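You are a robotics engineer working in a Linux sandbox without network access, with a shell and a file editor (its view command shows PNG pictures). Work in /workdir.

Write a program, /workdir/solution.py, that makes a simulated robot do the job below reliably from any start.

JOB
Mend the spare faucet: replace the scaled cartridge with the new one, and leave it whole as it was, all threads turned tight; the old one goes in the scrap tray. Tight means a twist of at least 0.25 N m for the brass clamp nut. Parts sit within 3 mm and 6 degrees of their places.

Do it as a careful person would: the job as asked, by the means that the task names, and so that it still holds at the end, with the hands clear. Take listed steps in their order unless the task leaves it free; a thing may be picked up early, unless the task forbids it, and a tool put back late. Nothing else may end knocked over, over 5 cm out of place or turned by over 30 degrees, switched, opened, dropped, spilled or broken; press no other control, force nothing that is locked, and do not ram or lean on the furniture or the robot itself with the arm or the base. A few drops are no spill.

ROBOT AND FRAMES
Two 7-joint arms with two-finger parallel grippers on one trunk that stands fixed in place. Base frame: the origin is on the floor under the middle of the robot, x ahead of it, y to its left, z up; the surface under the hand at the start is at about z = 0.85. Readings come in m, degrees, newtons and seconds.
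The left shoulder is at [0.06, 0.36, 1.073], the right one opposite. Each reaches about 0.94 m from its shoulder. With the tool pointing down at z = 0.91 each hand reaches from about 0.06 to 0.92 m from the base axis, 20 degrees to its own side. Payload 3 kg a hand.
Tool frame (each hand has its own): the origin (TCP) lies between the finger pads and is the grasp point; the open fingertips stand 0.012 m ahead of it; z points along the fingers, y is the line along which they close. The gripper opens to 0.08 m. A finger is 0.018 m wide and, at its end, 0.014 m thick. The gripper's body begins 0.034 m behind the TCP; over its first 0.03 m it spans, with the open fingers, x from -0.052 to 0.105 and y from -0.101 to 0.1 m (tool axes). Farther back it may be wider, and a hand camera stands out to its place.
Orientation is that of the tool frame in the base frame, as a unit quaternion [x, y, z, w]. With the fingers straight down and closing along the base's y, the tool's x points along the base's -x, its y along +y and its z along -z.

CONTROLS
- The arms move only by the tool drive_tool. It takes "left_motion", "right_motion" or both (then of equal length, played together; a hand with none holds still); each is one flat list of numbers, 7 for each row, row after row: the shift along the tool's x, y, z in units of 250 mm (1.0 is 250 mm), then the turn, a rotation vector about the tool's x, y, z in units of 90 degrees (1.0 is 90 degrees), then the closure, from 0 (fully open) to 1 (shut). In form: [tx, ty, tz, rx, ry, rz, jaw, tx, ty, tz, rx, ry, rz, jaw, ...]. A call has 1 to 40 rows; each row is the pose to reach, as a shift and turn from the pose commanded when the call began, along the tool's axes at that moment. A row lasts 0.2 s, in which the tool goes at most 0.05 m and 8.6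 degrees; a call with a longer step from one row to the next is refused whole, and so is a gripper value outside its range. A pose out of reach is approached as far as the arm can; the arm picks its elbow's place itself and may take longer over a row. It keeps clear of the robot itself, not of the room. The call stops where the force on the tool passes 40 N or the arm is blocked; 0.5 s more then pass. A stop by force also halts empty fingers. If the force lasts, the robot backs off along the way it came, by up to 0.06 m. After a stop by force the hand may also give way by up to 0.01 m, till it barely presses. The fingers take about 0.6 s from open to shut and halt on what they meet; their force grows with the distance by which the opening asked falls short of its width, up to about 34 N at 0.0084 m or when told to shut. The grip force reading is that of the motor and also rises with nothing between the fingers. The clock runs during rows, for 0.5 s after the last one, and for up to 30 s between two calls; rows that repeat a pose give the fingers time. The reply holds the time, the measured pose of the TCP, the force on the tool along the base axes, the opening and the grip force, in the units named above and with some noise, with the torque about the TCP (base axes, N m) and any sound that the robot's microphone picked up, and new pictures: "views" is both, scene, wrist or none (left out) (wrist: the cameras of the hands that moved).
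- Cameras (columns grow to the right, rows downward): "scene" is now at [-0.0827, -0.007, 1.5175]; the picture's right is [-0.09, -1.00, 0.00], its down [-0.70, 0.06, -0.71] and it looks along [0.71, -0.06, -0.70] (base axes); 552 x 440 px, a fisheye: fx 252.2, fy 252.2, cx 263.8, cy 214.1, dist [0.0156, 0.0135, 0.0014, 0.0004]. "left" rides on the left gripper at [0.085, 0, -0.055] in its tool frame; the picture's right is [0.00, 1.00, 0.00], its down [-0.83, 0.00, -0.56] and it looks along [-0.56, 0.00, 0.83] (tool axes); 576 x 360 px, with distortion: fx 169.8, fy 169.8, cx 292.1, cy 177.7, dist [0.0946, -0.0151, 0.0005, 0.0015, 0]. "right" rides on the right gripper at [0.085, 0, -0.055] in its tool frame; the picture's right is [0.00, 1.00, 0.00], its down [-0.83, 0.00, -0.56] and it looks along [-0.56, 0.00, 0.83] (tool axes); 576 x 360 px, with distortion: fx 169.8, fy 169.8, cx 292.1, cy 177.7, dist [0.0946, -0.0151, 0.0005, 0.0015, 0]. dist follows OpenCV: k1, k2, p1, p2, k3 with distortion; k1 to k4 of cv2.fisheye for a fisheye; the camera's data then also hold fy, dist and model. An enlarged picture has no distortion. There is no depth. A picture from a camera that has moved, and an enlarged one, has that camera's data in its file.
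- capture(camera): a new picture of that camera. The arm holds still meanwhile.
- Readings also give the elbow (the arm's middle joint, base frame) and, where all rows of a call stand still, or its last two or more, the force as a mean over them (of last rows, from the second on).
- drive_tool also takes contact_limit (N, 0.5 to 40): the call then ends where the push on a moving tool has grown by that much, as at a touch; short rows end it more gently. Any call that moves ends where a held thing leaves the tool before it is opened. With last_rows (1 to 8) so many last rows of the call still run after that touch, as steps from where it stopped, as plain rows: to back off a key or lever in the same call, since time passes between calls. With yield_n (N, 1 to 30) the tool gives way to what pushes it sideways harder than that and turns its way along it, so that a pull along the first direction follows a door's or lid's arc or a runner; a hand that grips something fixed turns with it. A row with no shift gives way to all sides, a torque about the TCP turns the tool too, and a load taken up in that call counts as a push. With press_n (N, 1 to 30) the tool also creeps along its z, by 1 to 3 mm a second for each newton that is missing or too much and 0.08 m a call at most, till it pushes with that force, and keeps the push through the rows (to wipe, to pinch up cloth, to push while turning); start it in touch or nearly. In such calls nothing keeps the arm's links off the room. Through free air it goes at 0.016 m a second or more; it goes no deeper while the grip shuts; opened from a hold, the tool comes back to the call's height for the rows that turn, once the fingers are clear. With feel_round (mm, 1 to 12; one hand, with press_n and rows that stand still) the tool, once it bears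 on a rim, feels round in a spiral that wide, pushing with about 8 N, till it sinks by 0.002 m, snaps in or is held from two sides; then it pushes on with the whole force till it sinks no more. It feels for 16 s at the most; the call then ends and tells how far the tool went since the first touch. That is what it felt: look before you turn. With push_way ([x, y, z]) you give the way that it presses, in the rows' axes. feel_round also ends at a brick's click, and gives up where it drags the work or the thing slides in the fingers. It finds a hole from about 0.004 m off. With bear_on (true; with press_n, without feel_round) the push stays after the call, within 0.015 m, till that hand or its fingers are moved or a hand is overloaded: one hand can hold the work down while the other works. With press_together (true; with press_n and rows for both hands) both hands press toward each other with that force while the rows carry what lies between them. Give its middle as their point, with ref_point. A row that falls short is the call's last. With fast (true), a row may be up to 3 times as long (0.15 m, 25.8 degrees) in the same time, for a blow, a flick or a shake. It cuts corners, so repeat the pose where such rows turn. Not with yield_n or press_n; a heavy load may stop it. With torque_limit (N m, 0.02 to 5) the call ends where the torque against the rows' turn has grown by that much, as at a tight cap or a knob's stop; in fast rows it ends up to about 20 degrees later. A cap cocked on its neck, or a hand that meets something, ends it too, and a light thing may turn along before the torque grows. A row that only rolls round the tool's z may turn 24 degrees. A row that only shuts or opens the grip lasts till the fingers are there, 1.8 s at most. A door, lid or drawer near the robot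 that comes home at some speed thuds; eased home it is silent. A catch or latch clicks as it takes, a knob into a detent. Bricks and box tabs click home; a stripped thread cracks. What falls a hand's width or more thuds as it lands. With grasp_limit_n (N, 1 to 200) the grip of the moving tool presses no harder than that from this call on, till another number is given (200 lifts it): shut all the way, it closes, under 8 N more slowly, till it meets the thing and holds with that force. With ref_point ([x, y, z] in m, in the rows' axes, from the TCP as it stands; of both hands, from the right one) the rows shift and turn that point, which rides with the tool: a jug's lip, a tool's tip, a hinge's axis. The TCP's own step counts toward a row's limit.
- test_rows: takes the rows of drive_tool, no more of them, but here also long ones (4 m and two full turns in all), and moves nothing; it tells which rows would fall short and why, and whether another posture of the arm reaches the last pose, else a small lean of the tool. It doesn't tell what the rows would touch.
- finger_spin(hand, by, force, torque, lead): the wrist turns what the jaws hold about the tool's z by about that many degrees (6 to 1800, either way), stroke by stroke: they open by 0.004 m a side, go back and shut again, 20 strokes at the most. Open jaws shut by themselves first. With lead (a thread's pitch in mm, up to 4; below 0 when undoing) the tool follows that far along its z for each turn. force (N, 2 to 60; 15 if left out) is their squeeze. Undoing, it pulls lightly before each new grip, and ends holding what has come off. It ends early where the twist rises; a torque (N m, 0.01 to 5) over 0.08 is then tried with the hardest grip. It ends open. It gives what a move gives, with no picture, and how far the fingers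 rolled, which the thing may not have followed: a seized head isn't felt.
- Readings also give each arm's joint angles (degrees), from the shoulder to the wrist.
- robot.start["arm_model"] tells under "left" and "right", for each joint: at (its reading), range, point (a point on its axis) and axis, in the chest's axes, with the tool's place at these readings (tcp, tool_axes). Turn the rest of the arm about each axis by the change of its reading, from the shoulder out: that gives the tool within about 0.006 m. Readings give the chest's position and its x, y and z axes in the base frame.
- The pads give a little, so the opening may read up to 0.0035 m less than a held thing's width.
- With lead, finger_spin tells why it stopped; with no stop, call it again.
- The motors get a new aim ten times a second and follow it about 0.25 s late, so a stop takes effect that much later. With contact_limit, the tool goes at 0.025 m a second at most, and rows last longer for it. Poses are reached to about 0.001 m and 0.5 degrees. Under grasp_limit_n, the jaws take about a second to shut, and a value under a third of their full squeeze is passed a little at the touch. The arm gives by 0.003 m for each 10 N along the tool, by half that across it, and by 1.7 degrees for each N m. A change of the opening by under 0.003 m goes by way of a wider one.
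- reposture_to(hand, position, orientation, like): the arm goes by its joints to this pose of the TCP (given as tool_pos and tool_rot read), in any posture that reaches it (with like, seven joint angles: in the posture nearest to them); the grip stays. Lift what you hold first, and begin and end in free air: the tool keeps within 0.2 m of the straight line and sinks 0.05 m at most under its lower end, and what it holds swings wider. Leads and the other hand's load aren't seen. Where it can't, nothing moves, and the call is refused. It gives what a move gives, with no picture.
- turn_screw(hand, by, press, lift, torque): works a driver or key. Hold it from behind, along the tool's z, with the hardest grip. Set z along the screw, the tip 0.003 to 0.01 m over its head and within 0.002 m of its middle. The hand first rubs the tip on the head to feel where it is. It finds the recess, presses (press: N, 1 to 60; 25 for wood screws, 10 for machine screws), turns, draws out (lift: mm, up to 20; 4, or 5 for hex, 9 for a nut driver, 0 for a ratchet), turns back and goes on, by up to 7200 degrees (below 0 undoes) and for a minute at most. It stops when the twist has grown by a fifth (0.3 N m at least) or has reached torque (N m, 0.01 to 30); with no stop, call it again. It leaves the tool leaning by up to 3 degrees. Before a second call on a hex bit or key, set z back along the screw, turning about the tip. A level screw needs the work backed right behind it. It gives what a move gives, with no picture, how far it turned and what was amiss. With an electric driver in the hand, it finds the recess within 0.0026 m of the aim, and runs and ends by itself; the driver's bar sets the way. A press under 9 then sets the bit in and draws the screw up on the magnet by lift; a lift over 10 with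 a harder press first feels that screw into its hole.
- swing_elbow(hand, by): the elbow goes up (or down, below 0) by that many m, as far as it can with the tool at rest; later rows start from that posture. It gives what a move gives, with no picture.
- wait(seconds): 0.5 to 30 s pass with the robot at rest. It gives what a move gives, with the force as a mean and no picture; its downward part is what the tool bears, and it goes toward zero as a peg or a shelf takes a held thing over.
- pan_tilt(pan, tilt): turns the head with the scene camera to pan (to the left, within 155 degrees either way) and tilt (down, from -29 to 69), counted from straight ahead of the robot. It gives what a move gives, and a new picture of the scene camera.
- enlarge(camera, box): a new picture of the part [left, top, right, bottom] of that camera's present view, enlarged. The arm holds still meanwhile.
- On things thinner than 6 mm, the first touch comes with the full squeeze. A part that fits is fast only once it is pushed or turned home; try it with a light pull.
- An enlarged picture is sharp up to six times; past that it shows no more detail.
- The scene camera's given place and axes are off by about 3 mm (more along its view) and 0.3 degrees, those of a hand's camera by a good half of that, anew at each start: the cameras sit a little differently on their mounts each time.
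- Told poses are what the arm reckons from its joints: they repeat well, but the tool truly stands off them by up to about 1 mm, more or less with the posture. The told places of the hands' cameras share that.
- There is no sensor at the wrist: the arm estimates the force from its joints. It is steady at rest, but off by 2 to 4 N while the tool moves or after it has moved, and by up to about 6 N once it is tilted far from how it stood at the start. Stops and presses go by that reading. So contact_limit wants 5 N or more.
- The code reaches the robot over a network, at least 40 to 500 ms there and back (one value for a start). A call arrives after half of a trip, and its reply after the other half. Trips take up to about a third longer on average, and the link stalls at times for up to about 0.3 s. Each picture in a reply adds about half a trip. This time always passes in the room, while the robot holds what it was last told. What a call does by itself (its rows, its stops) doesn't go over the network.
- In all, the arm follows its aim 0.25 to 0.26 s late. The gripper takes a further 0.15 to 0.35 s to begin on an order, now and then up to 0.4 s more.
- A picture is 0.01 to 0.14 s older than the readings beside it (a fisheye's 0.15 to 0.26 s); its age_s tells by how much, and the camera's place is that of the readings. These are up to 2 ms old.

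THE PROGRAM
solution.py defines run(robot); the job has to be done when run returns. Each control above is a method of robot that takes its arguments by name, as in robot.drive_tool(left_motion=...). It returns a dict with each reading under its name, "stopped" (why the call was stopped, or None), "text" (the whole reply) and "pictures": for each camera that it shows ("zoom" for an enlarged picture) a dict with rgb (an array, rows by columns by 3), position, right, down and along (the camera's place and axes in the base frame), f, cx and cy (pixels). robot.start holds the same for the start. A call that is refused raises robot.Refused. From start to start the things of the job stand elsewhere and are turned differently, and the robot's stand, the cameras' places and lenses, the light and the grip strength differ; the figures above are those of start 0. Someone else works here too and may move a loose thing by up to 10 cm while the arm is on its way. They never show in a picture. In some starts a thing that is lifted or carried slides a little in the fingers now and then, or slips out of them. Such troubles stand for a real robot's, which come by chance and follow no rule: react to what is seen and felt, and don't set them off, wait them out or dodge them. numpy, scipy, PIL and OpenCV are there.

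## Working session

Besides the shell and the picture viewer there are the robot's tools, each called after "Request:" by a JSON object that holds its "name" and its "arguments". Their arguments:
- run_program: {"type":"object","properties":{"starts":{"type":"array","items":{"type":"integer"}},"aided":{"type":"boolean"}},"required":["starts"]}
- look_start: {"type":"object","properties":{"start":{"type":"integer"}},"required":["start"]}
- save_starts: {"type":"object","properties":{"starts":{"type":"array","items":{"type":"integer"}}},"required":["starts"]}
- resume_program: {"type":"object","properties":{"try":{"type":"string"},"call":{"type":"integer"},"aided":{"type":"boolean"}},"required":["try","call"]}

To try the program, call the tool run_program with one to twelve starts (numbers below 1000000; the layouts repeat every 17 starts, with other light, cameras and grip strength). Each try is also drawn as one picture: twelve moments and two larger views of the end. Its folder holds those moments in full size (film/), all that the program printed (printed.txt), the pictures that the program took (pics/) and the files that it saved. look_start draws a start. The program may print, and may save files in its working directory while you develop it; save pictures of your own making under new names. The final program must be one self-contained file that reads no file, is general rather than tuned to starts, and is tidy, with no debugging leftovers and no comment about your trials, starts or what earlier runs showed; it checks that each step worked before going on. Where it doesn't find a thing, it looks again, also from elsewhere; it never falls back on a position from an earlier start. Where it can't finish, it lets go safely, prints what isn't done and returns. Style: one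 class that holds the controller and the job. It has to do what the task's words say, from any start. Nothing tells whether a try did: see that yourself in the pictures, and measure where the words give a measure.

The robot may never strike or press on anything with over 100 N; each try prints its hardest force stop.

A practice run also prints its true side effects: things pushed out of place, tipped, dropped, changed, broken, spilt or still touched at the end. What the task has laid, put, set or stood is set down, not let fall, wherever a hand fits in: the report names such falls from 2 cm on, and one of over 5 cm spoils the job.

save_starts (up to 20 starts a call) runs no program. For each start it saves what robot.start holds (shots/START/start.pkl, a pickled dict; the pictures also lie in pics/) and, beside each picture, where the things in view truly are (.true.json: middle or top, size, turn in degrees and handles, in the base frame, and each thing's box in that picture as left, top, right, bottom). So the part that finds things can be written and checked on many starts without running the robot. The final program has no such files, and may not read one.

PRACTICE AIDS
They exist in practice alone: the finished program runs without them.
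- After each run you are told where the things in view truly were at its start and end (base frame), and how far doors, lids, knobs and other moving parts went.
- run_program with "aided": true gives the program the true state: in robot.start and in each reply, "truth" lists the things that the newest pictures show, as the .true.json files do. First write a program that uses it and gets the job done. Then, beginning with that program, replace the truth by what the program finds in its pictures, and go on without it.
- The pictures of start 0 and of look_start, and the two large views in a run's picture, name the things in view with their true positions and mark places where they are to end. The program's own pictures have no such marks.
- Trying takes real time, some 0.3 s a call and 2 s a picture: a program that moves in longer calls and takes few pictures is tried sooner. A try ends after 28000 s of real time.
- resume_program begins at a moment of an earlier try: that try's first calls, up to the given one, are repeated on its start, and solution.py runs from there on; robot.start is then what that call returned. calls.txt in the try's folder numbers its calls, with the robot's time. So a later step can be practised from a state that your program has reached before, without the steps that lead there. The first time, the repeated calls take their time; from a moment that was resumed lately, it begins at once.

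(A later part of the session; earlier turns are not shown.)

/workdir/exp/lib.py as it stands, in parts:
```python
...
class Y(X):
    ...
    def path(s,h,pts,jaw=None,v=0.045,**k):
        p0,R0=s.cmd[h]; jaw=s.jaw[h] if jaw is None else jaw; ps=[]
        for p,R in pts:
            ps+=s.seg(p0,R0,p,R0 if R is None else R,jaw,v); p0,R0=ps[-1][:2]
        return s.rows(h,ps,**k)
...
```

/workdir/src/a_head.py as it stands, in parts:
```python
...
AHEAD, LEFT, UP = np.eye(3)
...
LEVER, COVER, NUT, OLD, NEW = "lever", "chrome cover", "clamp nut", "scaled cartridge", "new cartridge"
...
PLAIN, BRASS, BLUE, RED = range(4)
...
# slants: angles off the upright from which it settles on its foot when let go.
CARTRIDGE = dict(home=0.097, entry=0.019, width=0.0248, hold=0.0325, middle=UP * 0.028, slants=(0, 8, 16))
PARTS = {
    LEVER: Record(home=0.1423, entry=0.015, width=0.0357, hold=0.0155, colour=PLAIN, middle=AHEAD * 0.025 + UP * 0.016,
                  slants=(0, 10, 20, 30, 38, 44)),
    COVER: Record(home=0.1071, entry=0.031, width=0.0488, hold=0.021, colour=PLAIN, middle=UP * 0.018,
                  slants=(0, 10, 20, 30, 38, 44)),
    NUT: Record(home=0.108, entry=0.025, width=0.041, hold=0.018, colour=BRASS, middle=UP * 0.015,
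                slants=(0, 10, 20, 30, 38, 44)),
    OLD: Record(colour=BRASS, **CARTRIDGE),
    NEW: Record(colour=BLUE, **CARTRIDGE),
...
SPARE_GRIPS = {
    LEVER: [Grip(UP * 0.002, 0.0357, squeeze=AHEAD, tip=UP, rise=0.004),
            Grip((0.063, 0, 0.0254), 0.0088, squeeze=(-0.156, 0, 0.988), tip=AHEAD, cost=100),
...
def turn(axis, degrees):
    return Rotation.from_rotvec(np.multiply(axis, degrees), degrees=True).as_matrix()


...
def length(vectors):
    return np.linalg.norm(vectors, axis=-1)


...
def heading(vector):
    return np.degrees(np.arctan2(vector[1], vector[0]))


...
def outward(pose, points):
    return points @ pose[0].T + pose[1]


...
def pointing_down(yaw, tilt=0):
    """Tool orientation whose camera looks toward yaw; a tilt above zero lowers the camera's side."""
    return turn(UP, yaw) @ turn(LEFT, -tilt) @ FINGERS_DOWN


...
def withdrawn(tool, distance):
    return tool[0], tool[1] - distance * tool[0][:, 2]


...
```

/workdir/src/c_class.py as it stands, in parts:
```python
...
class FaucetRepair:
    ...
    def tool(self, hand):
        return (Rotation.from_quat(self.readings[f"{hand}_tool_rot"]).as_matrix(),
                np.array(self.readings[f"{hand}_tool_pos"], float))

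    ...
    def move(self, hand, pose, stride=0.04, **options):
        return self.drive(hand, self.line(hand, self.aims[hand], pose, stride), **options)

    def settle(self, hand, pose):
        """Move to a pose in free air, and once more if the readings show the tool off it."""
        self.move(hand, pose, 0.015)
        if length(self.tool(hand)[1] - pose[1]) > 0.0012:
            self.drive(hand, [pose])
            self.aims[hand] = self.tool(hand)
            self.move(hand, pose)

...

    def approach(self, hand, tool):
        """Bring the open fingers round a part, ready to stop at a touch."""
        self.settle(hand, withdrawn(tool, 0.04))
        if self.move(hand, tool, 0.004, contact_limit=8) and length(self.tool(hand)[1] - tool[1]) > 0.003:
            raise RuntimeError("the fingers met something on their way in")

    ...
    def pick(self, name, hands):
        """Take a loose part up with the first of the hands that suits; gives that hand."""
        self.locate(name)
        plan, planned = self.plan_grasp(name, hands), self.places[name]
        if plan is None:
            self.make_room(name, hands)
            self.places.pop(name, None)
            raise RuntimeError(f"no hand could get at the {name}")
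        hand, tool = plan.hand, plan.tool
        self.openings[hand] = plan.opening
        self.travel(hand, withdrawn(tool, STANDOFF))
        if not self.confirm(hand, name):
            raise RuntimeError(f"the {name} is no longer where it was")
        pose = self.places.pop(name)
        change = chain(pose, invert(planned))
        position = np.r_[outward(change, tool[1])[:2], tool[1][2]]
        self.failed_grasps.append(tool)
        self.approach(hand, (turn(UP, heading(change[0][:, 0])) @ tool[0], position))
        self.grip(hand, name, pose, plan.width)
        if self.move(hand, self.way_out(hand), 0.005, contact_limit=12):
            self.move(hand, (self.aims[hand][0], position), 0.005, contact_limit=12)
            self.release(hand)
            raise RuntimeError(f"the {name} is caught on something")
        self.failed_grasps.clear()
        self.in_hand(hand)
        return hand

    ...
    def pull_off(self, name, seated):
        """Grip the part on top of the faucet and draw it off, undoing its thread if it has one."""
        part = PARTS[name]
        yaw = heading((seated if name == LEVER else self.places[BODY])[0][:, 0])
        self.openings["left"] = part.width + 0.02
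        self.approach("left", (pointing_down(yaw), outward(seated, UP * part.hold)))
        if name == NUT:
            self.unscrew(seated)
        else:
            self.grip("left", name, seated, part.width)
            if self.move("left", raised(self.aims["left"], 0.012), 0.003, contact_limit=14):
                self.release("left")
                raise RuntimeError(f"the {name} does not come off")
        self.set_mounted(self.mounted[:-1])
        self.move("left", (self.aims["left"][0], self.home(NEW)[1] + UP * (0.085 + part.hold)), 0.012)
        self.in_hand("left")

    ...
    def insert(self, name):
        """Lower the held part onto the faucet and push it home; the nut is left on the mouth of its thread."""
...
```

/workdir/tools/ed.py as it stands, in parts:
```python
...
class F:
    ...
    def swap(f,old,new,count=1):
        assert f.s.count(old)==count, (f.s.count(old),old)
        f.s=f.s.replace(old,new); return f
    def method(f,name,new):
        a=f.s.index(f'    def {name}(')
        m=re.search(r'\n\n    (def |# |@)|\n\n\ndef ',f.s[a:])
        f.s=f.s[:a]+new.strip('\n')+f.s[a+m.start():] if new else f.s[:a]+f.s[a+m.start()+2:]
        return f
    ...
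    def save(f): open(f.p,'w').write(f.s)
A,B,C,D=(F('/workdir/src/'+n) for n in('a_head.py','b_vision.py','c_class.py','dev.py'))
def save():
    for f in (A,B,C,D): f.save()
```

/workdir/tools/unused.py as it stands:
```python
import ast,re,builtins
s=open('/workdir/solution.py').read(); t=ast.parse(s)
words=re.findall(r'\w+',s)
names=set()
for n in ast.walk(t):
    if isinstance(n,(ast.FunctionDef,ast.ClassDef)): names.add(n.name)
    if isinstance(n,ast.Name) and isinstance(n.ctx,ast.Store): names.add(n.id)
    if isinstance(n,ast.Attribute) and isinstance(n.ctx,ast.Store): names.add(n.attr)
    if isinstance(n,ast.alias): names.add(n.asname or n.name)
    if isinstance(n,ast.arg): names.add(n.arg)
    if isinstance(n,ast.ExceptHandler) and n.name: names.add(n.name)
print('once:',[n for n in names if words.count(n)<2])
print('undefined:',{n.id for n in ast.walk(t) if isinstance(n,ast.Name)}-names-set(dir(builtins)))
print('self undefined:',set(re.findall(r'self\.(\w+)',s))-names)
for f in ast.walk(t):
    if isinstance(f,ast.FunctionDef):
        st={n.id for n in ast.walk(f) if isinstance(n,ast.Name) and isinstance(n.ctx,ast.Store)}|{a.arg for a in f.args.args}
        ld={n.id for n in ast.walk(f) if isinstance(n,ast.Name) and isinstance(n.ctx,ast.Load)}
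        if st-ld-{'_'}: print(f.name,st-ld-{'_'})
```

```bash
cd /workdir; cp -r src /tmp/src_030; cat > /tmp/e1.py <<'EOF'
import sys; sys.path.insert(0,'tools')
from ed import *
A.swap('''CARTRIDGE = dict(home=0.097, entry=0.019, width=0.0248, hold=0.0325, middle=UP * 0.028, slants=(0, 8, 16))
PARTS = {
    LEVER: Record(home=0.1423, entry=0.015, width=0.0357, hold=0.0155, colour=PLAIN, middle=AHEAD * 0.025 + UP * 0.016,
                  slants=(0, 10, 20, 30, 38, 44)),
    COVER: Record(home=0.1071, entry=0.031, width=0.0488, hold=0.021, colour=PLAIN, middle=UP * 0.018,
                  slants=(0, 10, 20, 30, 38, 44)),
    NUT: Record(home=0.108, entry=0.025, width=0.041, hold=0.018, colour=BRASS, middle=UP * 0.015,
                slants=(0, 10, 20, 30, 38, 44)),
''','''CARTRIDGE = dict(home=0.097, entry=0.019, width=0.0248, hold=0.0325, middle=UP * 0.028, slants=(0, 8, 16))
SQUAT = (0, 10, 20, 28, 34, 38, 44)
PARTS = {
    LEVER: Record(home=0.1423, entry=0.015, width=0.0357, hold=0.0155, colour=PLAIN, middle=AHEAD * 0.025 + UP * 0.016,
                  slants=SQUAT),
    COVER: Record(home=0.1071, entry=0.031, width=0.0488, hold=0.021, colour=PLAIN, middle=UP * 0.018, slants=SQUAT),
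    NUT: Record(home=0.108, entry=0.025, width=0.041, hold=0.018, colour=BRASS, middle=UP * 0.015, slants=SQUAT),
''')
A.swap("squeeze=AHEAD, tip=UP, rise=0.004)","squeeze=AHEAD, tip=UP, rise=0.006)")
C.method('approach','''    def approach(self, hand, tool, leeway):
        """Bring the open fingers round a part, ready to stop at a touch, which may leave them short by the leeway."""
        self.settle(hand, withdrawn(tool, 0.04))
        if self.move(hand, tool, 0.003, contact_limit=8) and length(self.tool(hand)[1] - tool[1]) > leeway:
            raise RuntimeError("the fingers met something on their way in")
''')
C.swap("self.approach(hand, (turn(UP, heading(change[0][:, 0])) @ tool[0], position))","self.approach(hand, (turn(UP, heading(change[0][:, 0])) @ tool[0], position), 0.008)")
C.swap('self.approach("left", (pointing_down(yaw), outward(seated, UP * part.hold)))','self.approach("left", (pointing_down(yaw), outward(seated, UP * part.hold)), 0.003)')
save()
EOF
python3 /tmp/e1.py; diff -r src /tmp/src_030 | head -50; cat tools/mk.sh; cat exp/droplever.py; cat exp/drop.py; cat src/dev.py
```

```text
diff -r src/a_head.py /tmp/src_030/a_head.py
55d54
< SQUAT = (0, 10, 20, 28, 34, 38, 44)
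58,60c57,61
<                   slants=SQUAT),
<     COVER: Record(home=0.1071, entry=0.031, width=0.0488, hold=0.021, colour=PLAIN, middle=UP * 0.018, slants=SQUAT),
<     NUT: Record(home=0.108, entry=0.025, width=0.041, hold=0.018, colour=BRASS, middle=UP * 0.015, slants=SQUAT),
---
>                   slants=(0, 10, 20, 30, 38, 44)),
>     COVER: Record(home=0.1071, entry=0.031, width=0.0488, hold=0.021, colour=PLAIN, middle=UP * 0.018,
>                   slants=(0, 10, 20, 30, 38, 44)),
>     NUT: Record(home=0.108, entry=0.025, width=0.041, hold=0.018, colour=BRASS, middle=UP * 0.015,
>                 slants=(0, 10, 20, 30, 38, 44)),
70c71
<     LEVER: [Grip(UP * 0.002, 0.0357, squeeze=AHEAD, tip=UP, rise=0.006),
---
>     LEVER: [Grip(UP * 0.002, 0.0357, squeeze=AHEAD, tip=UP, rise=0.004),
diff -r src/c_class.py /tmp/src_030/c_class.py
635,636c635,636
<     def approach(self, hand, tool, leeway):
<         """Bring the open fingers round a part, ready to stop at a touch, which may leave them short by the leeway."""
---
>     def approach(self, hand, tool):
>         """Bring the open fingers round a part, ready to stop at a touch."""
638c638
<         if self.move(hand, tool, 0.003, contact_limit=8) and length(self.tool(hand)[1] - tool[1]) > leeway:
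---
>         if self.move(hand, tool, 0.004, contact_limit=8) and length(self.tool(hand)[1] - tool[1]) > 0.003:
669c669
<         self.approach(hand, (turn(UP, heading(change[0][:, 0])) @ tool[0], position), 0.008)
---
>         self.approach(hand, (turn(UP, heading(change[0][:, 0])) @ tool[0], position))
734c734
<         self.approach("left", (pointing_down(yaw), outward(seated, UP * part.hold)), 0.003)
---
>         self.approach("left", (pointing_down(yaw), outward(seated, UP * part.hold)))
#!/bin/bash
# mk.sh final | mk.sh [exp.py]
cd /workdir
if [ "$1" = final ]; then cat src/a_head.py src/b_vision.py src/c_class.py > solution.py; else cat src/a_head.py src/b_vision.py src/c_class.py src/dev.py $1 > solution.py; fi
python3 -c "import solution" && python3 -m pyflakes solution.py 2>/dev/null | head; rm -rf __pycache__

# practice only: let go of the load once per step, somewhere on its way, to exercise the recovery
def job(x):
    rng=np.random.default_rng(int(abs(sum(x.robot.start['left_tool_pos']))*1e4)+int(x.lenses['scene']['f']*100))
    armed=[0]; inner=x.travel
    def travel(hand,pose):
        if armed[0] and hand in x.held:
            armed[0]-=1
            steps=[x.aims[hand]]+x.line(hand,x.aims[hand],pose,0.01)
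            p=steps[rng.integers(len(steps))]
            p=(turn(turn(UP,rng.uniform(0,360))@AHEAD,rng.uniform(0,20))@p[0],p[1])
            if not x.reaches(hand,raised(p,.05)): p=steps[len(steps)//2]
            inner(hand,raised(p,x.lift_needed(hand,p)))
            x.log('INJECT',x.held[hand].name)
            a=x.aims[hand]; w=x.readings[f'{hand}_width']+0.012
            b=(a[0],a[1]+turn(UP,rng.uniform(0,360))@AHEAD*0.012+UP*0.01)
            x.openings[hand]=w; x.call('drive_tool',**x.rows(hand,[a,b,b]));x.aims[hand]=b
            x.move(hand,raised(b,0.04))
            x.set_opening(hand,0); x.set_opening(hand,0)
        inner(hand,pose)
    x.travel=travel
    inner_recover=x.recover; count=[0]
    def recover():
        count[0]+=1; inner_recover()
        if count[0]>4: count[0]=-9; raise ValueError('given up')
    x.recover=recover
    x.persist(x.survey,NEW)
    for step,name in [(x.take_off,LEVER),(x.put_on,LEVER)]*3:
        armed[0]=1; count[0]=0; t=x.readings['time_s']
        try:
            x.persist(step,name); x.log('RESULT ok',name,round(x.readings['time_s']-t))
        except Exception as e:
            x.log('RESULT FAIL',name,e); FAILS.append(f'{name}: {e}')
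            break
    for h in SIDE: x.rest(h)
FAILS=[]
_run=run
def run(robot):
    with contextlib.redirect_stdout(None): _run(robot)
    print(FAILS)

# practice only: let go of the load once per step, somewhere on its way, to exercise the recovery
def job(x):
    rng=np.random.default_rng(int(abs(sum(x.robot.start['left_tool_pos']))*1e4)+int(x.lenses['scene']['f']*100))
    armed=[0]; inner=x.travel
    def travel(hand,pose):
        if armed[0] and hand in x.held:
            armed[0]-=1
            steps=[x.aims[hand]]+x.line(hand,x.aims[hand],pose,0.01)
            p=steps[rng.integers(len(steps))]
            p=(turn(turn(UP,rng.uniform(0,360))@AHEAD,rng.uniform(0,20))@p[0],p[1])
            if not x.reaches(hand,raised(p,.05)): p=steps[len(steps)//2]
            inner(hand,raised(p,x.lift_needed(hand,p)))
            x.log('INJECT',x.held[hand].name)
            a=x.aims[hand]; w=x.readings[f'{hand}_width']+0.012
            b=(a[0],a[1]+turn(UP,rng.uniform(0,360))@AHEAD*0.012+UP*0.01)
            x.openings[hand]=w; x.call('drive_tool',**x.rows(hand,[a,b,b]));x.aims[hand]=b
            x.move(hand,raised(b,0.04))
            x.set_opening(hand,0); x.set_opening(hand,0)
        inner(hand,pose)
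    x.travel=travel
    inner_recover=x.recover; count=[0]
    def recover():
        count[0]+=1; inner_recover()
        if count[0]>4: count[0]=-9; raise ValueError('given up')
    x.recover=recover
    x.persist(x.survey,NEW)
    for step,name in [(x.take_off,n) for n in (LEVER,COVER,NUT)]+[(x.scrap,OLD)]+[(x.put_on,n) for n in (NEW,NUT,COVER,LEVER)]:
        armed[0]=1; count[0]=0; t=x.readings['time_s']
        try:
            x.persist(step,name); x.log('RESULT ok',name,round(x.readings['time_s']-t))
        except Exception as e:
            x.log('RESULT FAIL',name,e); FAILS.append(f'{name}: {e}')
            try: x.recover()
            except Exception: break
    for h in SIDE: x.rest(h)
FAILS=[]
_run=run
def run(robot):
    with contextlib.redirect_stdout(None): _run(robot)
    print(FAILS)


# ---- development wrapper (logging only) ----
import contextlib, traceback, pickle, time, sys
np.set_printoptions(precision=1, suppress=True, linewidth=200)
TN={LEVER:'faucet lever',COVER:'chrome cover',NUT:'brass clamp nut',OLD:'scaled cartridge',NEW:'cartridge',BODY:'faucet body'}
def fp(p):
    return f'{p[1]*1e3} lean {lean(p[0][:,2]):.1f}@{heading(p[0][:,2]):.0f} x@{heading(p[0][:,0]):.1f}'
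def fa(a):
    if isinstance(a,tuple) and len(a)==2 and getattr(a[0],'shape',0)==(3,3): return fp(a)
    if isinstance(a,(tuple,list)): return '('+', '.join(fa(x) for x in a[:4])+')'
    if isinstance(a,np.ndarray): return str(a*1e3)
    if isinstance(a,Record): return ' '.join(f'{k}={fa(v)}' for k,v in vars(a).items())
    if isinstance(a,float): return f'{a:.4g}'
    return str(a)
class Dev(FaucetRepair):
    def __init__(s,robot):
        s.depth=0; s.truth={}; s.views=[]; s.fits=[]; s.n=0; s.touched=set()
        super().__init__(robot)
    def log(s,*a): print(f"{s.readings['time_s']:6.1f}",' '*s.depth,*a)
    def call(s,control,**k):
        s.touched|={TN[h.name] for h in s.held.values()}
        o=super().call(control,**k); s.n+=1
        for t in o.get('truth') or []:
            p=s.truth.get(t['name']); s.truth[t['name']]=t
            if p and 'centre' in t and length(np.subtract(p['centre'],t['centre']))>.004 and t['name'] not in s.touched: s.log('MOVED',t['name'],p['centre'],p['tilt'],'->',t['centre'],t['tilt'])
            if t['name'] not in [TN[h.name] for h in s.held.values()]: s.touched.discard(t['name'])
        s.touched|={TN[h.name] for h in s.held.values()}
        h='right' if 'right_motion' in k or k.get('hand')=='right' else 'left'
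        if control not in('enlarge','pan_tilt','wait','test_rows'):
            sw,yw=swing_and_yaw(s.tool(h)[0])
            s.log('.',s.n,control[:5],h[0],len(k.get(h+'_motion',[]))//7,{a:b for a,b in k.items() if 'motion' not in a} or '',s.tool(h)[1]*1e3,f'y{yw:.1f} t{length(sw):.1f}','F',o[h+'_contact_force'],'Tz',o[h+'_ft_torque'][2],'w',o[h+'_width'],o[h+'_gripper_force'],'j',[round(j) for j in o[h+'_joint angles']],(o['stopped'] or '')[:110],*[l for l in o['text'].split('\n') if 'heard' in l or 'short' in l])
        if control=='enlarge': s.pic=o['pictures']['zoom']
        return o
    def look(s,camera,target,half):
        v=super().look(camera,target,half); v.id=len(s.views)
        s.views.append(dict(pic=s.pic,eye=v.eye,cast=s.casts[camera],cam=camera,tool=getattr(v,'tool',None),screens=v.screens,truth=dict(s.truth),by=sys._getframe(1).f_code.co_name,t=s.readings['time_s']))
        return v
    def persist(s,*a):
        try: return super().persist(*a)
        except Exception:
            for l in traceback.format_exc().split('\n')[-12:]: s.log('TB',l)
            raise
    def tr(s,name):
        t=s.truth.get(TN.get(name))
        return f"  TRUE {np.array(t['centre'])*1e3} tilt {t['tilt']} yaw {t['yaw']} z {t['foot_top_z']}" if t else ''
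def traced(name):
    inner=getattr(FaucetRepair,name)
    def f(s,*a,**k):
        quiet=name in('tighten','suspects','plan_grasp','plan_set_down','is_home','in_hand','confirm','release','grip')
        if not quiet: s.log('>',name,*[fa(x) for x in a])
        s.depth+=1; t0=time.process_time()
        try: r=inner(s,*a,**k)
        finally: s.depth-=1
        part=[x for x in a if isinstance(x,str) and x in TN]
        extra=fp((s.held[a[0]].pose[0]*[[-1],[1],[-1]],s.held[a[0]].pose[1])) if name=='in_hand' else s.mount_errors['left']*1e3 if name=='calibrate' else ''
        s.log('<',name,*part,fa(r) if r is not None else '',extra,f'cpu {time.process_time()-t0:.1f}',s.tr(part[0]) if part else '')
        return r
    setattr(Dev,name,f)
for _n in 'survey take_off scrap put_on find_faucet find_tray calibrate inspect in_hand confirm examine suspects find pick lower set_down pull_off unscrew insert screw_down tighten plan_grasp plan_set_down free_hands is_home hand_over'.split():
    if hasattr(FaucetRepair,_n): traced(_n)
_search=search
def search(views,shape,poses,radius,*a,**k):
    r=_search(views,shape,poses,radius,*a,**k)
    DEV.fits.append(dict(views=[v.id for v in views],eyes=[v.eye for v in views],shape=shape,pose=r[1],mark=r[0],args=(poses,radius,a,k)))
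    DEV.log(f'fit#{len(DEV.fits)-1} v{[v.id for v in views]} {r[0]:.2f}',fp(r[1]))
    return r
_hunt=hunt
def hunt(views,name,shape,*a):
    global search
    keep=search; search=_search
    try: r=_hunt(views,name,shape,*a)
    finally: search=keep
    DEV.fits.append(dict(views=[v.id for v in views],eyes=[v.eye for v in views],shape=shape,pose=r[1],mark=r[0],args=None))
    DEV.log(f'hunt#{len(DEV.fits)-1} v{[v.id for v in views]} {r[0]:.2f}',fp(r[1]))
    return r
def job(x): x.run()
def run(robot):
    global DEV
    DEV=x=Dev(robot)
    with open('log.txt','w') as f, contextlib.redirect_stdout(f):
        try: job(x)
        except Exception: print('CRASH',traceback.format_exc())
    pickle.dump(dict(views=x.views,fits=x.fits,room=x.room,leaflet=x.leaflet_gap,places=x.places),open('rec.pkl','wb'))
    print('\n'.join(l[:110] for l in open('log.txt').read().split('\n') if l and not l[:6].strip().replace('.','').isdigit())[-500:])
```

```bash
cd /workdir; cat src/b_vision.py
```

```text
def build_shape(*names):
    """Solids, edge samples and colour samples of one part, or of the body with parts mounted on it."""
    drums, bars, edges, paint = [], [], [], []
    for name in names:
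        foot = PARTS[name].home * 1000 if BODY in names and name != BODY else 0
        for radius, low, high, colour in SHAPES[name].get("drums", []):
            drums.append(np.array([radius, foot + low, foot + high]) / 1000)
            bands = [(radius, z) for z in np.arange(high - 3, low + 6, -7)]
            bands += [(0.75 * radius, high), (0.92 * radius, low)] * (name != BODY)
            paint += [[*(r * way + UP * (foot + z)), colour] for r, z in bands for way in circle(int(r))]
        for radius, height, weight in SHAPES[name].get("rings", []):
            edges += [[*(radius * way + UP * (foot + height)), *np.cross(UP, way), weight]
                      for way in circle(int(3 * radius) + 6)]
        for middle, half, rise, bevel, weight in SHAPES[name].get("bars", []):
            pose = turn(LEFT, -rise), np.add(middle, UP * foot)
            bars.append(((pose[0], pose[1] / 1000), (np.array(half) - bevel / 2) / 1000))
            for along, first, second in product(range(3 * (weight > 0)), (-1, 1), (-1, 1)):
                way, one, two = np.roll(np.eye(3), -along, axis=0)
                for inset in [first * one, second * two][:1 + (bevel > 0)]:
                    corner = (first * one + second * two) * half - bevel * inset
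                    edges += [[*outward(pose, corner + way * t), *(pose[0] @ way), 3 * weight]
                              for t in np.arange(3 - half[along], half[along] - 2, 6)]
    edges, paint = np.reshape(edges, (-1, 7)), np.reshape(paint, (-1, 4))
    return Record(drums=drums, bars=bars, points=edges[:, :3] / 1000, tangents=edges[:, 3:6], weights=edges[:, 6],
                  spots=paint[:, :3] / 1000, colours=paint[:, 3].astype(int),
                  surface=np.vstack([edges[:, :3], paint[:, :3]]) / 1000)


def distance_to(shape, pose, points):
    """Distance of points from a shape, below zero inside it."""
    local = inward(pose, points)
    across = length(local[..., :2])
    excesses = [np.stack([across - radius, abs(local[..., 2] - (low + high) / 2) - (high - low) / 2], -1)
                for radius, low, high in shape.drums]
    excesses += [abs(inward(frame, local)) - half for frame, half in shape.bars]
    return np.min([length(np.maximum(e, 0)) + np.minimum(e.max(-1), 0) for e in excesses], axis=0)


def log_colours(picture):
    return cv2.GaussianBlur(np.log(picture["rgb"].astype(np.float32) + 20), (0, 0), 1.1)


def colour_cast(picture):
    logs = log_colours(picture)[picture["rgb"].min(2) > 50]
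    return np.median(logs - logs.mean(1, keepdims=True), axis=0)


def make_view(picture, eye, cast, screens=()):
    """A picture with its camera, its gradients in units of its grain, and the colour class of each pixel."""
    red, green, blue = cv2.split(log_colours(picture) - cast)
    tones = np.dstack([(red + green + blue) / 3, 0.7 * (red - blue)])
    slopes = np.dstack([cv2.Sobel(tones, cv2.CV_32F, 1, 0), cv2.Sobel(tones, cv2.CV_32F, 0, 1)]) / 8
    colours = np.select([(red - green > 0.4) & (green - blue < 0.3), (red - blue > 0.33) & (green - blue > 0.2),
                         (blue - red > 0.3) & (blue - green > 0.19)], [RED, BRASS, BLUE], PLAIN)
    return Record(tones=tones, slopes=slopes / max(np.median(length(slopes)), 0.003), colours=colours.astype(np.uint8),
                  eye=eye, axes=np.array([picture[key] for key in ("right", "down", "along")]), focal=picture["f"],
                  centre=np.array([picture["cx"], picture["cy"]]), screens=list(screens), maps={})


def project(view, points):
    seen = (points - view.eye) @ view.axes.T
    return view.centre + view.focal * seen[..., :2] / np.maximum(seen[..., 2:], 1e-3)


def shifted_pixels(view, points, shifts):
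    """Flat pixel indices of the points, a row for each shift."""
    x, y, z = ((view.axes @ (points - view.eye).T).astype(np.float32)[:, None]
               + (view.axes @ shifts.T).astype(np.float32)[..., None])
    height, width = view.colours.shape
    scale = view.focal / np.maximum(z, 1e-3)
    return ((y * scale + float(view.centre[1] + 0.5)).clip(0, height - 1).astype(np.int32) * width
            + (x * scale + float(view.centre[0] + 0.5)).clip(0, width - 1).astype(np.int32))


def sample(image, pixels, mode=cv2.INTER_LINEAR):
    if not pixels.size:
        return np.zeros(pixels.shape[:-1] + image.shape[2:])
    return cv2.remap(image, pixels.astype(np.float32), None, mode)


def behind_bar(frame, half, points, eye):
    start = inward(frame, points)
    ray = inward(frame, eye) - start + 1e-12
    near, far = (-half - start) / ray, (half - start) / ray
    return np.maximum(np.minimum(near, far).max(-1), 0) < np.minimum(np.maximum(near, far).min(-1), 1)


def in_sight(view, points):
    """Which points lie in the picture and are not hidden by the shapes known to stand in the view."""
    pixels = project(view, points)
    seen = ((pixels > 3) & (pixels < np.array(view.colours.shape[::-1]) - 4)).all(-1)
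    for shape, pose in view.screens:
        seen &= exposed(shape, inward(pose, points).reshape(-1, 3), inward(pose, view.eye)).reshape(seen.shape)
    return seen


def exposed(shape, points, eye, skin=3e-4):
    """Which points a shape does not hide from the eye, all in the shape's own frame."""
    ray = eye - points + 1e-12
    nearest = -(points * ray)[:, :2].sum(1) / (ray[:, :2] ** 2).sum(1)
    hidden = np.zeros(len(points), bool)
    for radius, low, high in shape.drums:
        ends = (np.array([[low + skin], [high - skin]]) - points[:, 2]) / ray[:, 2]
        enter, leave = np.maximum(ends.min(0), 0), ends.max(0)
        closest = points + np.clip(nearest, enter, leave)[:, None] * ray
        hidden |= (leave > enter) & (length(closest[:, :2]) < radius - skin)
    for frame, half in shape.bars:
        hidden |= behind_bar(frame, half - skin, points, eye)
    return ~hidden


def outline(view, shape, pose):
    """Points, picture directions and weights of the edges that a shape turns toward a camera."""
    eye = inward(pose, view.eye)
    points, tangents, weights = [shape.points], [shape.tangents], [shape.weights]
    for (radius, low, high), side in product(shape.drums, (-1, 1)):
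        if length(eye[:2]) > 1.2 * radius:
            angle = np.arctan2(eye[1], eye[0]) + side * np.arccos(radius / length(eye[:2]))
            heights = np.arange(low + 0.003, high - 0.002, 0.003)
            points.append(radius * np.array([np.cos(angle), np.sin(angle), 0]) + np.outer(heights, UP))
            tangents.append(np.outer(np.ones(len(heights)), UP))
            weights.append(np.full(len(heights), length(unit(eye - UP * high)[:2])))
    points, tangents, weights = map(np.concatenate, (points, tangents, weights))
    keep = exposed(shape, points, eye)
    points, tangents = outward(pose, points[keep]), tangents[keep] @ pose[0].T
    return points, unit(project(view, points + 1e-4 * tangents) - project(view, points)), weights[keep]


def direction_classes(ways):
    return np.round(heading(ways.T) * DIRECTIONS / 180).astype(int) % DIRECTIONS


def balanced(ways, weights):
    """Weights cut down where many edges run the same way, so that a few straight lines cannot pass for a part."""
    classes = direction_classes(ways)
    totals = np.bincount(classes, weights, DIRECTIONS)
    shares = (totals + np.roll(totals, 1) + np.roll(totals, -1)) / (weights.sum() + 1e-9)
    capped = weights / np.maximum(shares[classes], 0.3)
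    return capped * weights.sum() / (capped.sum() + 1e-9)


def colour_match(view, shape, pose):
    """Share of a shape's visible surface that has the right colour."""
    spots = outward(pose, shape.spots)
    seen = exposed(shape, shape.spots, inward(pose, view.eye)) & in_sight(view, spots)
    right = sample(view.colours, project(view, spots[None]), cv2.INTER_NEAREST)[0] == shape.colours
    return (right & seen).sum() / max(seen.sum(), 1)


def find_edges(view, shape, pose, reach):
    """For each visible edge sample: its point, normal, weight, and the gap to and strength of the picture's edge."""
    points, along, weights = outline(view, shape, pose)
    seen = in_sight(view, points)
    across = along[:, ::-1] * [-1, 1]
    steps = np.arange(-reach - 0.5, reach + 0.6, 0.5)
    track = project(view, points)[:, None] + steps[:, None] * across[:, None]
    slopes = sum(sample(view.slopes, track + k * along[:, None]) for k in (-2.5, 0, 2.5)) / 3
    rise, skew = (length(slopes[..., :2] * way[:, None, :1] + slopes[..., 2:] * way[:, None, 1:])
                  for way in (across, along))
    before, here, after = rise[:, :-2], rise[:, 1:-1], rise[:, 2:]
    clean = np.maximum(here - 2 * skew[:, 1:-1], 0) ** 2 * ((here > before) & (here >= after))
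    strength = clean / (clean + 2)
    gaps = steps[1:-1] + np.clip(0.25 * (before - after) / np.minimum(before - 2 * here + after, -1e-6), -0.5, 0.5)
    best = np.arange(len(points)), np.argmax(strength * np.exp(-(steps[1:-1] / reach) ** 2), axis=1)
    return points, across, weights * seen, gaps[best], strength[best]


def agreement(views, shape, pose):
    """How well the pictures bear out a shape at a pose, from 0 to 1."""
    marks = []
    for view in views:
        points, across, weights, _, strength = find_edges(view, shape, pose, 1.5)
        edges = balanced(across, weights) @ strength / max(weights.sum(), 0.35 * len(points), 20)
        marks.append(edges * min(1, colour_match(view, shape, pose) / 0.6) ** 2)
    return float(np.mean(marks))


def refine(views, shape, pose, spread, frame=np.eye(3), reaches=(8, 6, 4, 3, 2, 2)):
    """Pull a pose onto the pictures' edges. spread: how far it may shift (m) and turn (degrees) in frame's axes."""
    scale = np.kron(np.eye(2), frame) * np.r_[spread[:3], np.radians(spread[3:])]
    moved = np.zeros(6)
    for reach in reaches:
        rows, gaps, trust = [], [], []
        for view in views:
            points, across, weights, gap, strength = find_edges(view, shape, pose, reach)
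            seen = (points - view.eye) @ view.axes.T
            pull = view.focal / seen[:, 2:] * np.c_[across, -(across * seen[:, :2]).sum(1) / seen[:, 2]] @ view.axes
            rows.append(np.c_[pull, np.cross(points - pose[1], pull)] @ scale)
            gaps.append(gap)
            trust.append(weights * strength)
        rows, gaps, trust = map(np.concatenate, (rows, gaps, trust))
        step = np.zeros(6)
        for _ in range(4):
            weighted = rows.T * trust / (1 + ((gaps - rows @ step) / (0.35 * reach)) ** 2) ** 2 / reach ** 2
            step = np.linalg.solve(weighted @ rows + np.eye(6), weighted @ gaps - moved)
        moved += step
        step = scale @ step
        pose = Rotation.from_rotvec(step[3:]).as_matrix() @ pose[0], pose[1] + step[:3]
    return pose


def direction_maps(view, slack):
    """For each edge direction, how strongly such an edge passes within slack pixels."""
    gx, gy = view.slopes[..., :2], view.slopes[..., 2:]
    cosine, sine = (gy * gy - gx * gx).sum(2), -2 * (gx * gy).sum(2)
    cosine, sine = (cv2.GaussianBlur(layer, (0, 0), 1) for layer in (cosine, sine))
    energy = np.hypot(cosine, sine) + 1e-6
    brush = cv2.getStructuringElement(cv2.MORPH_ELLIPSE, (2 * slack + 1,) * 2)
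    maps = np.array([cv2.dilate(np.maximum((cosine * c + sine * s) / energy, 0) ** 6 * energy / (energy + 6), brush)
                     for c, s, _ in circle(DIRECTIONS).astype(np.float32)])
    maps = np.array([cv2.GaussianBlur(layer, (0, 0), 0.5 * slack) for layer in maps - 0.7 * maps.mean(0)])
    maps[:, [0, -1]] = maps[:, :, [0, -1]] = 0
    return maps


def disc(radius, pitch, levels=(0,)):
    """Points that fill a level disc, on each of the levels."""
    steps = np.arange(-int(radius / pitch), int(radius / pitch) + 1) * pitch
    return np.array([point for point in product(steps, steps, levels) if length(point[:2]) <= radius + 1e-6])


def likeliest(views, shape, poses, shifts, pitch, count):
    """Distinct ones of the poses, each tried with all the shifts, whose outlines and colours match the views best."""
    rotations, positions = map(np.array, zip(*poses))
    feet = positions[:, 2] + (rotations[:, 2] @ shape.points.T).min(1)
    marks = np.float32(-9) * (shifts[:, 2] < DEEPEST - feet[:, None])
    thinned = slice(None, None, round(pitch / 0.0021))
    for view in views:
        middle = outward(poses[0], np.median(shape.points, axis=0)) + shifts.mean(0)
        slack = max(1, round(0.4 * pitch * view.focal / length(middle - view.eye)))
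        if slack not in view.maps:
            view.maps[slack] = direction_maps(view, slack)
        for mark, pose in zip(marks, poses):
            points, along, weights = (values[thinned] for values in outline(view, shape, pose))
            pixels = direction_classes(along) * view.colours.size + shifted_pixels(view, points, shifts)
            mark += view.maps[slack].take(pixels) @ balanced(along, weights) / max(weights.sum(), 10)
            facing = np.flatnonzero(exposed(shape, shape.spots, inward(pose, view.eye)))[thinned]
            colours = view.colours.take(shifted_pixels(view, outward(pose, shape.spots[facing]), shifts))
            mark += 0.4 * (colours == shape.colours[facing]).sum(1) / max(len(facing), 1)
    for _ in range(count):
        which, where = np.unravel_index(marks.argmax(), marks.shape)
        rotation, position = rotations[which], positions[which] + shifts[where]
        for alike in np.flatnonzero(length((rotations - rotation)[..., 0 if shape.bars else 2]) < 70 * pitch):
            marks[alike, length(positions[alike] + shifts - position) < 1.8 * pitch] = -np.inf
        yield rotation, position


def search(views, shape, poses, radius, spread, frame=np.eye(3), pitch=0.002, tries=6, levels=(0,)):
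    """Best (agreement, pose) of a shape near any of the poses, shifted over a disc round frame's third axis."""
    guesses = likeliest(views, shape, poses, disc(radius, pitch, levels) @ frame.T, pitch, tries)
    fits = [refine(views, shape, guess, spread, frame) for guess in guesses]
    return max(((agreement(views, shape, pose), pose) for pose in fits), key=itemgetter(0))


def tumbled(name, pose, most, step):
    """A part's pose turned about its middle in every way, by steps up to an angle."""
    leans = [turn(way, tilt) for tilt in range(0, most + 1, step)
             for way in circle(max(1, round(360 / step * np.sin(np.radians(tilt)))))]
    rolls = [turn(UP, roll) for roll in range(0, 360, step) if abs(wrap(roll)) <= most * (name == LEVER)]
    middle = PARTS[name].middle
    return [chain(pose, (one @ two, middle - one @ two @ middle)) for one, two in product(leans, rolls)]


def hunt(views, name, shape, pose, most, shifts):
    """Best (agreement, pose) of a part that may have tumbled by up to an angle and moved by one of the shifts."""
    def gaps(points):
        return np.min([distance_to(*screen, points) for screen in views[0].screens], axis=0)

    def fit_near(guess, angle, step, tries):
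        mark, fit = search(views, shape, tumbled(name, guess, angle, step), 0.006, ANY_WAY, pitch=0.003, tries=tries,
                           levels=np.arange(-2, 3) * 0.003)
        return mark * (gaps(outward(fit, shape.surface)).min() > -0.005), fit

    shifts = shifts[gaps(outward(pose, PARTS[name].middle) + shifts) > 0.002]
    guesses = likeliest(views, shape, tumbled(name, pose, most, 18), shifts, 0.006, 50)
    rough = max((fit_near(guess, 8, 8, 1) for guess in guesses), key=itemgetter(0))
    return max(rough, fit_near(rough[1], 15, 5, 16), key=itemgetter(0))


def seen_from_above(view, image, height=0.0):
    """An image of the view laid out on the grid at a height over the counter, and which cells it shows."""
    points = GRID + UP * height
    return sample(image.astype(np.float32), project(view, points)), in_sight(view, points)


def on_grid(layer, points):
    cells = np.round((points[..., :2] - GRID[0, 0, :2]) / CELL).astype(int)
    return layer[cells[..., 0].clip(0, layer.shape[0] - 1), cells[..., 1].clip(0, layer.shape[1] - 1)]


def room_within(mask):
    """Distance of each cell of a mask from its border."""
    return cv2.distanceTransform(np.pad(mask, 1).astype(np.uint8), cv2.DIST_L2, 5)[1:-1, 1:-1] * CELL


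def peaks(layer, least, apart, count):
    """Grid points of the highest separate maxima of a layer."""
    layer, found = layer.copy(), []
    while len(found) < count and layer.max() > least:
        found.append(GRID[np.unravel_index(layer.argmax(), layer.shape)])
        layer[length(GRID - found[-1]) < apart] = -np.inf
    return found


def dark_slabs(view):
    """Middles and headings of dark rectangles of the size of the faucet's stand on the counter, likeliest first."""
    light, shown = seen_from_above(view, np.where(view.colours == RED, 9, view.tones[..., 0]), 0.012)
    darkness = shown * np.clip((np.percentile(light[shown], 75) - light - 0.2) / 0.4, 0, 1)
    bare = bare_counter(view).astype(np.float32)
    half = np.array(SHAPES[BODY]["bars"][0][1][:2]) / 1000
    offsets = GRID[:85, :85] - GRID[42, 42]
    headings, marks = np.arange(0, 180, 5), []
    for yaw in headings:
        outside = (abs(offsets @ turn(UP, yaw))[..., :2] - half).max(-1)
        inner, outer = (outside > -0.04) & (outside < 0.006), (outside > 0.012) & (outside < 0.04)
        marks.append(cv2.filter2D(darkness, -1, inner / inner.sum() - 0.5 * outer / outer.sum())
                     + np.minimum(cv2.filter2D(bare, -1, outer / outer.sum()) - 0.4, 0))
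    return [(spot, headings[on_grid(np.argmax(marks, 0), spot)]) for spot in peaks(np.max(marks, 0), 0.45, 0.15, 2)]


def red_tray(view, height):
    """Pose of the largest red patch, if it has the tray's size."""
    red, shown = seen_from_above(view, view.colours == RED, height)
    patches, _ = cv2.findContours(((red > 0.5) & shown).astype(np.uint8).T.copy(), cv2.RETR_EXTERNAL,
                                  cv2.CHAIN_APPROX_NONE)
    if not patches:
        return None
    middle, sides, angle = cv2.minAreaRect(max(patches, key=cv2.contourArea))
    if not (0.095 < min(sides) * CELL < 0.165 and 0.135 < max(sides) * CELL < 0.185):
        return None
    return turn(UP, angle + 90 * (sides[1] > sides[0])), GRID[0, 0] + np.r_[middle, 0] * CELL


def surface_tones(view):
    """Which cells show a smooth surface, and each cell's lightness and warmth against the counter's."""
    tones, shown = seen_from_above(view, view.tones)
    tones[~shown] = np.median(tones[shown], axis=0)
    steps = length(np.dstack([cv2.Sobel(tones, cv2.CV_32F, 1, 0), cv2.Sobel(tones, cv2.CV_32F, 0, 1)])) / 8
    smooth = shown & (steps < 0.035)
    seeds = tones[smooth & WORK_BAND]
    tones -= np.median(seeds[seeds[:, 0] > np.percentile(seeds[:, 0], 75) - 0.3], axis=0)
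    return smooth, tones[..., 0], cv2.blur(tones[..., 1], (3, 3))


def bare_counter(view):
    """Cells that show the counter's own surface."""
    smooth, light, warmth = surface_tones(view)
    alike = smooth & (abs(light) < 0.4) & (abs(warmth) < 0.045)
    _, labels = cv2.connectedComponents((room_within(alike) > 1.5 * CELL).astype(np.uint8), connectivity=4)
    counts = np.bincount(labels[WORK_BAND], minlength=labels.max() + 1)
    return cv2.dilate(((counts[labels] > 100) & (labels > 0)).astype(np.uint8), np.ones((5, 5))) > 0


def gap_to_leaflet(view, beyond):
    """Distance of each cell from the leaflet that leans at the back of the counter; below zero behind its foot."""
    _, light, warmth = surface_tones(view)
    paper = room_within((light > -0.4) & (warmth > 0.08) & (warmth < 0.35) & (GRID[..., 0] > beyond)) > 1.5 * CELL
    _, clusters = cv2.connectedComponents(cv2.dilate(paper.astype(np.uint8), np.ones((21, 21))))
    covered = np.zeros(paper.shape, np.uint8)
    if paper.any():
        sheet = paper & (clusters == np.bincount(clusters[paper]).argmax())
        cv2.fillConvexPoly(covered, cv2.convexHull(cv2.findNonZero(sheet.astype(np.uint8))), 1)
    squared_off = cv2.dilate(covered, np.ones((1, 37))) * covered.any(0)
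    covered = cv2.dilate(squared_off, np.ones((5, 7)))
    return (cv2.distanceTransform(1 - covered, cv2.DIST_L2, 5).clip(0, 250) - np.cumsum(covered, 0, float)) * CELL
```

```bash
cd /workdir; tools/mk.sh final; awk 'length>120' solution.py; python3 tools/unused.py; wc -l solution.py
```

```text
once: ['__init__']
undefined: set()
self undefined: set()
likeliest {'mark'}
1506 solution.py
```

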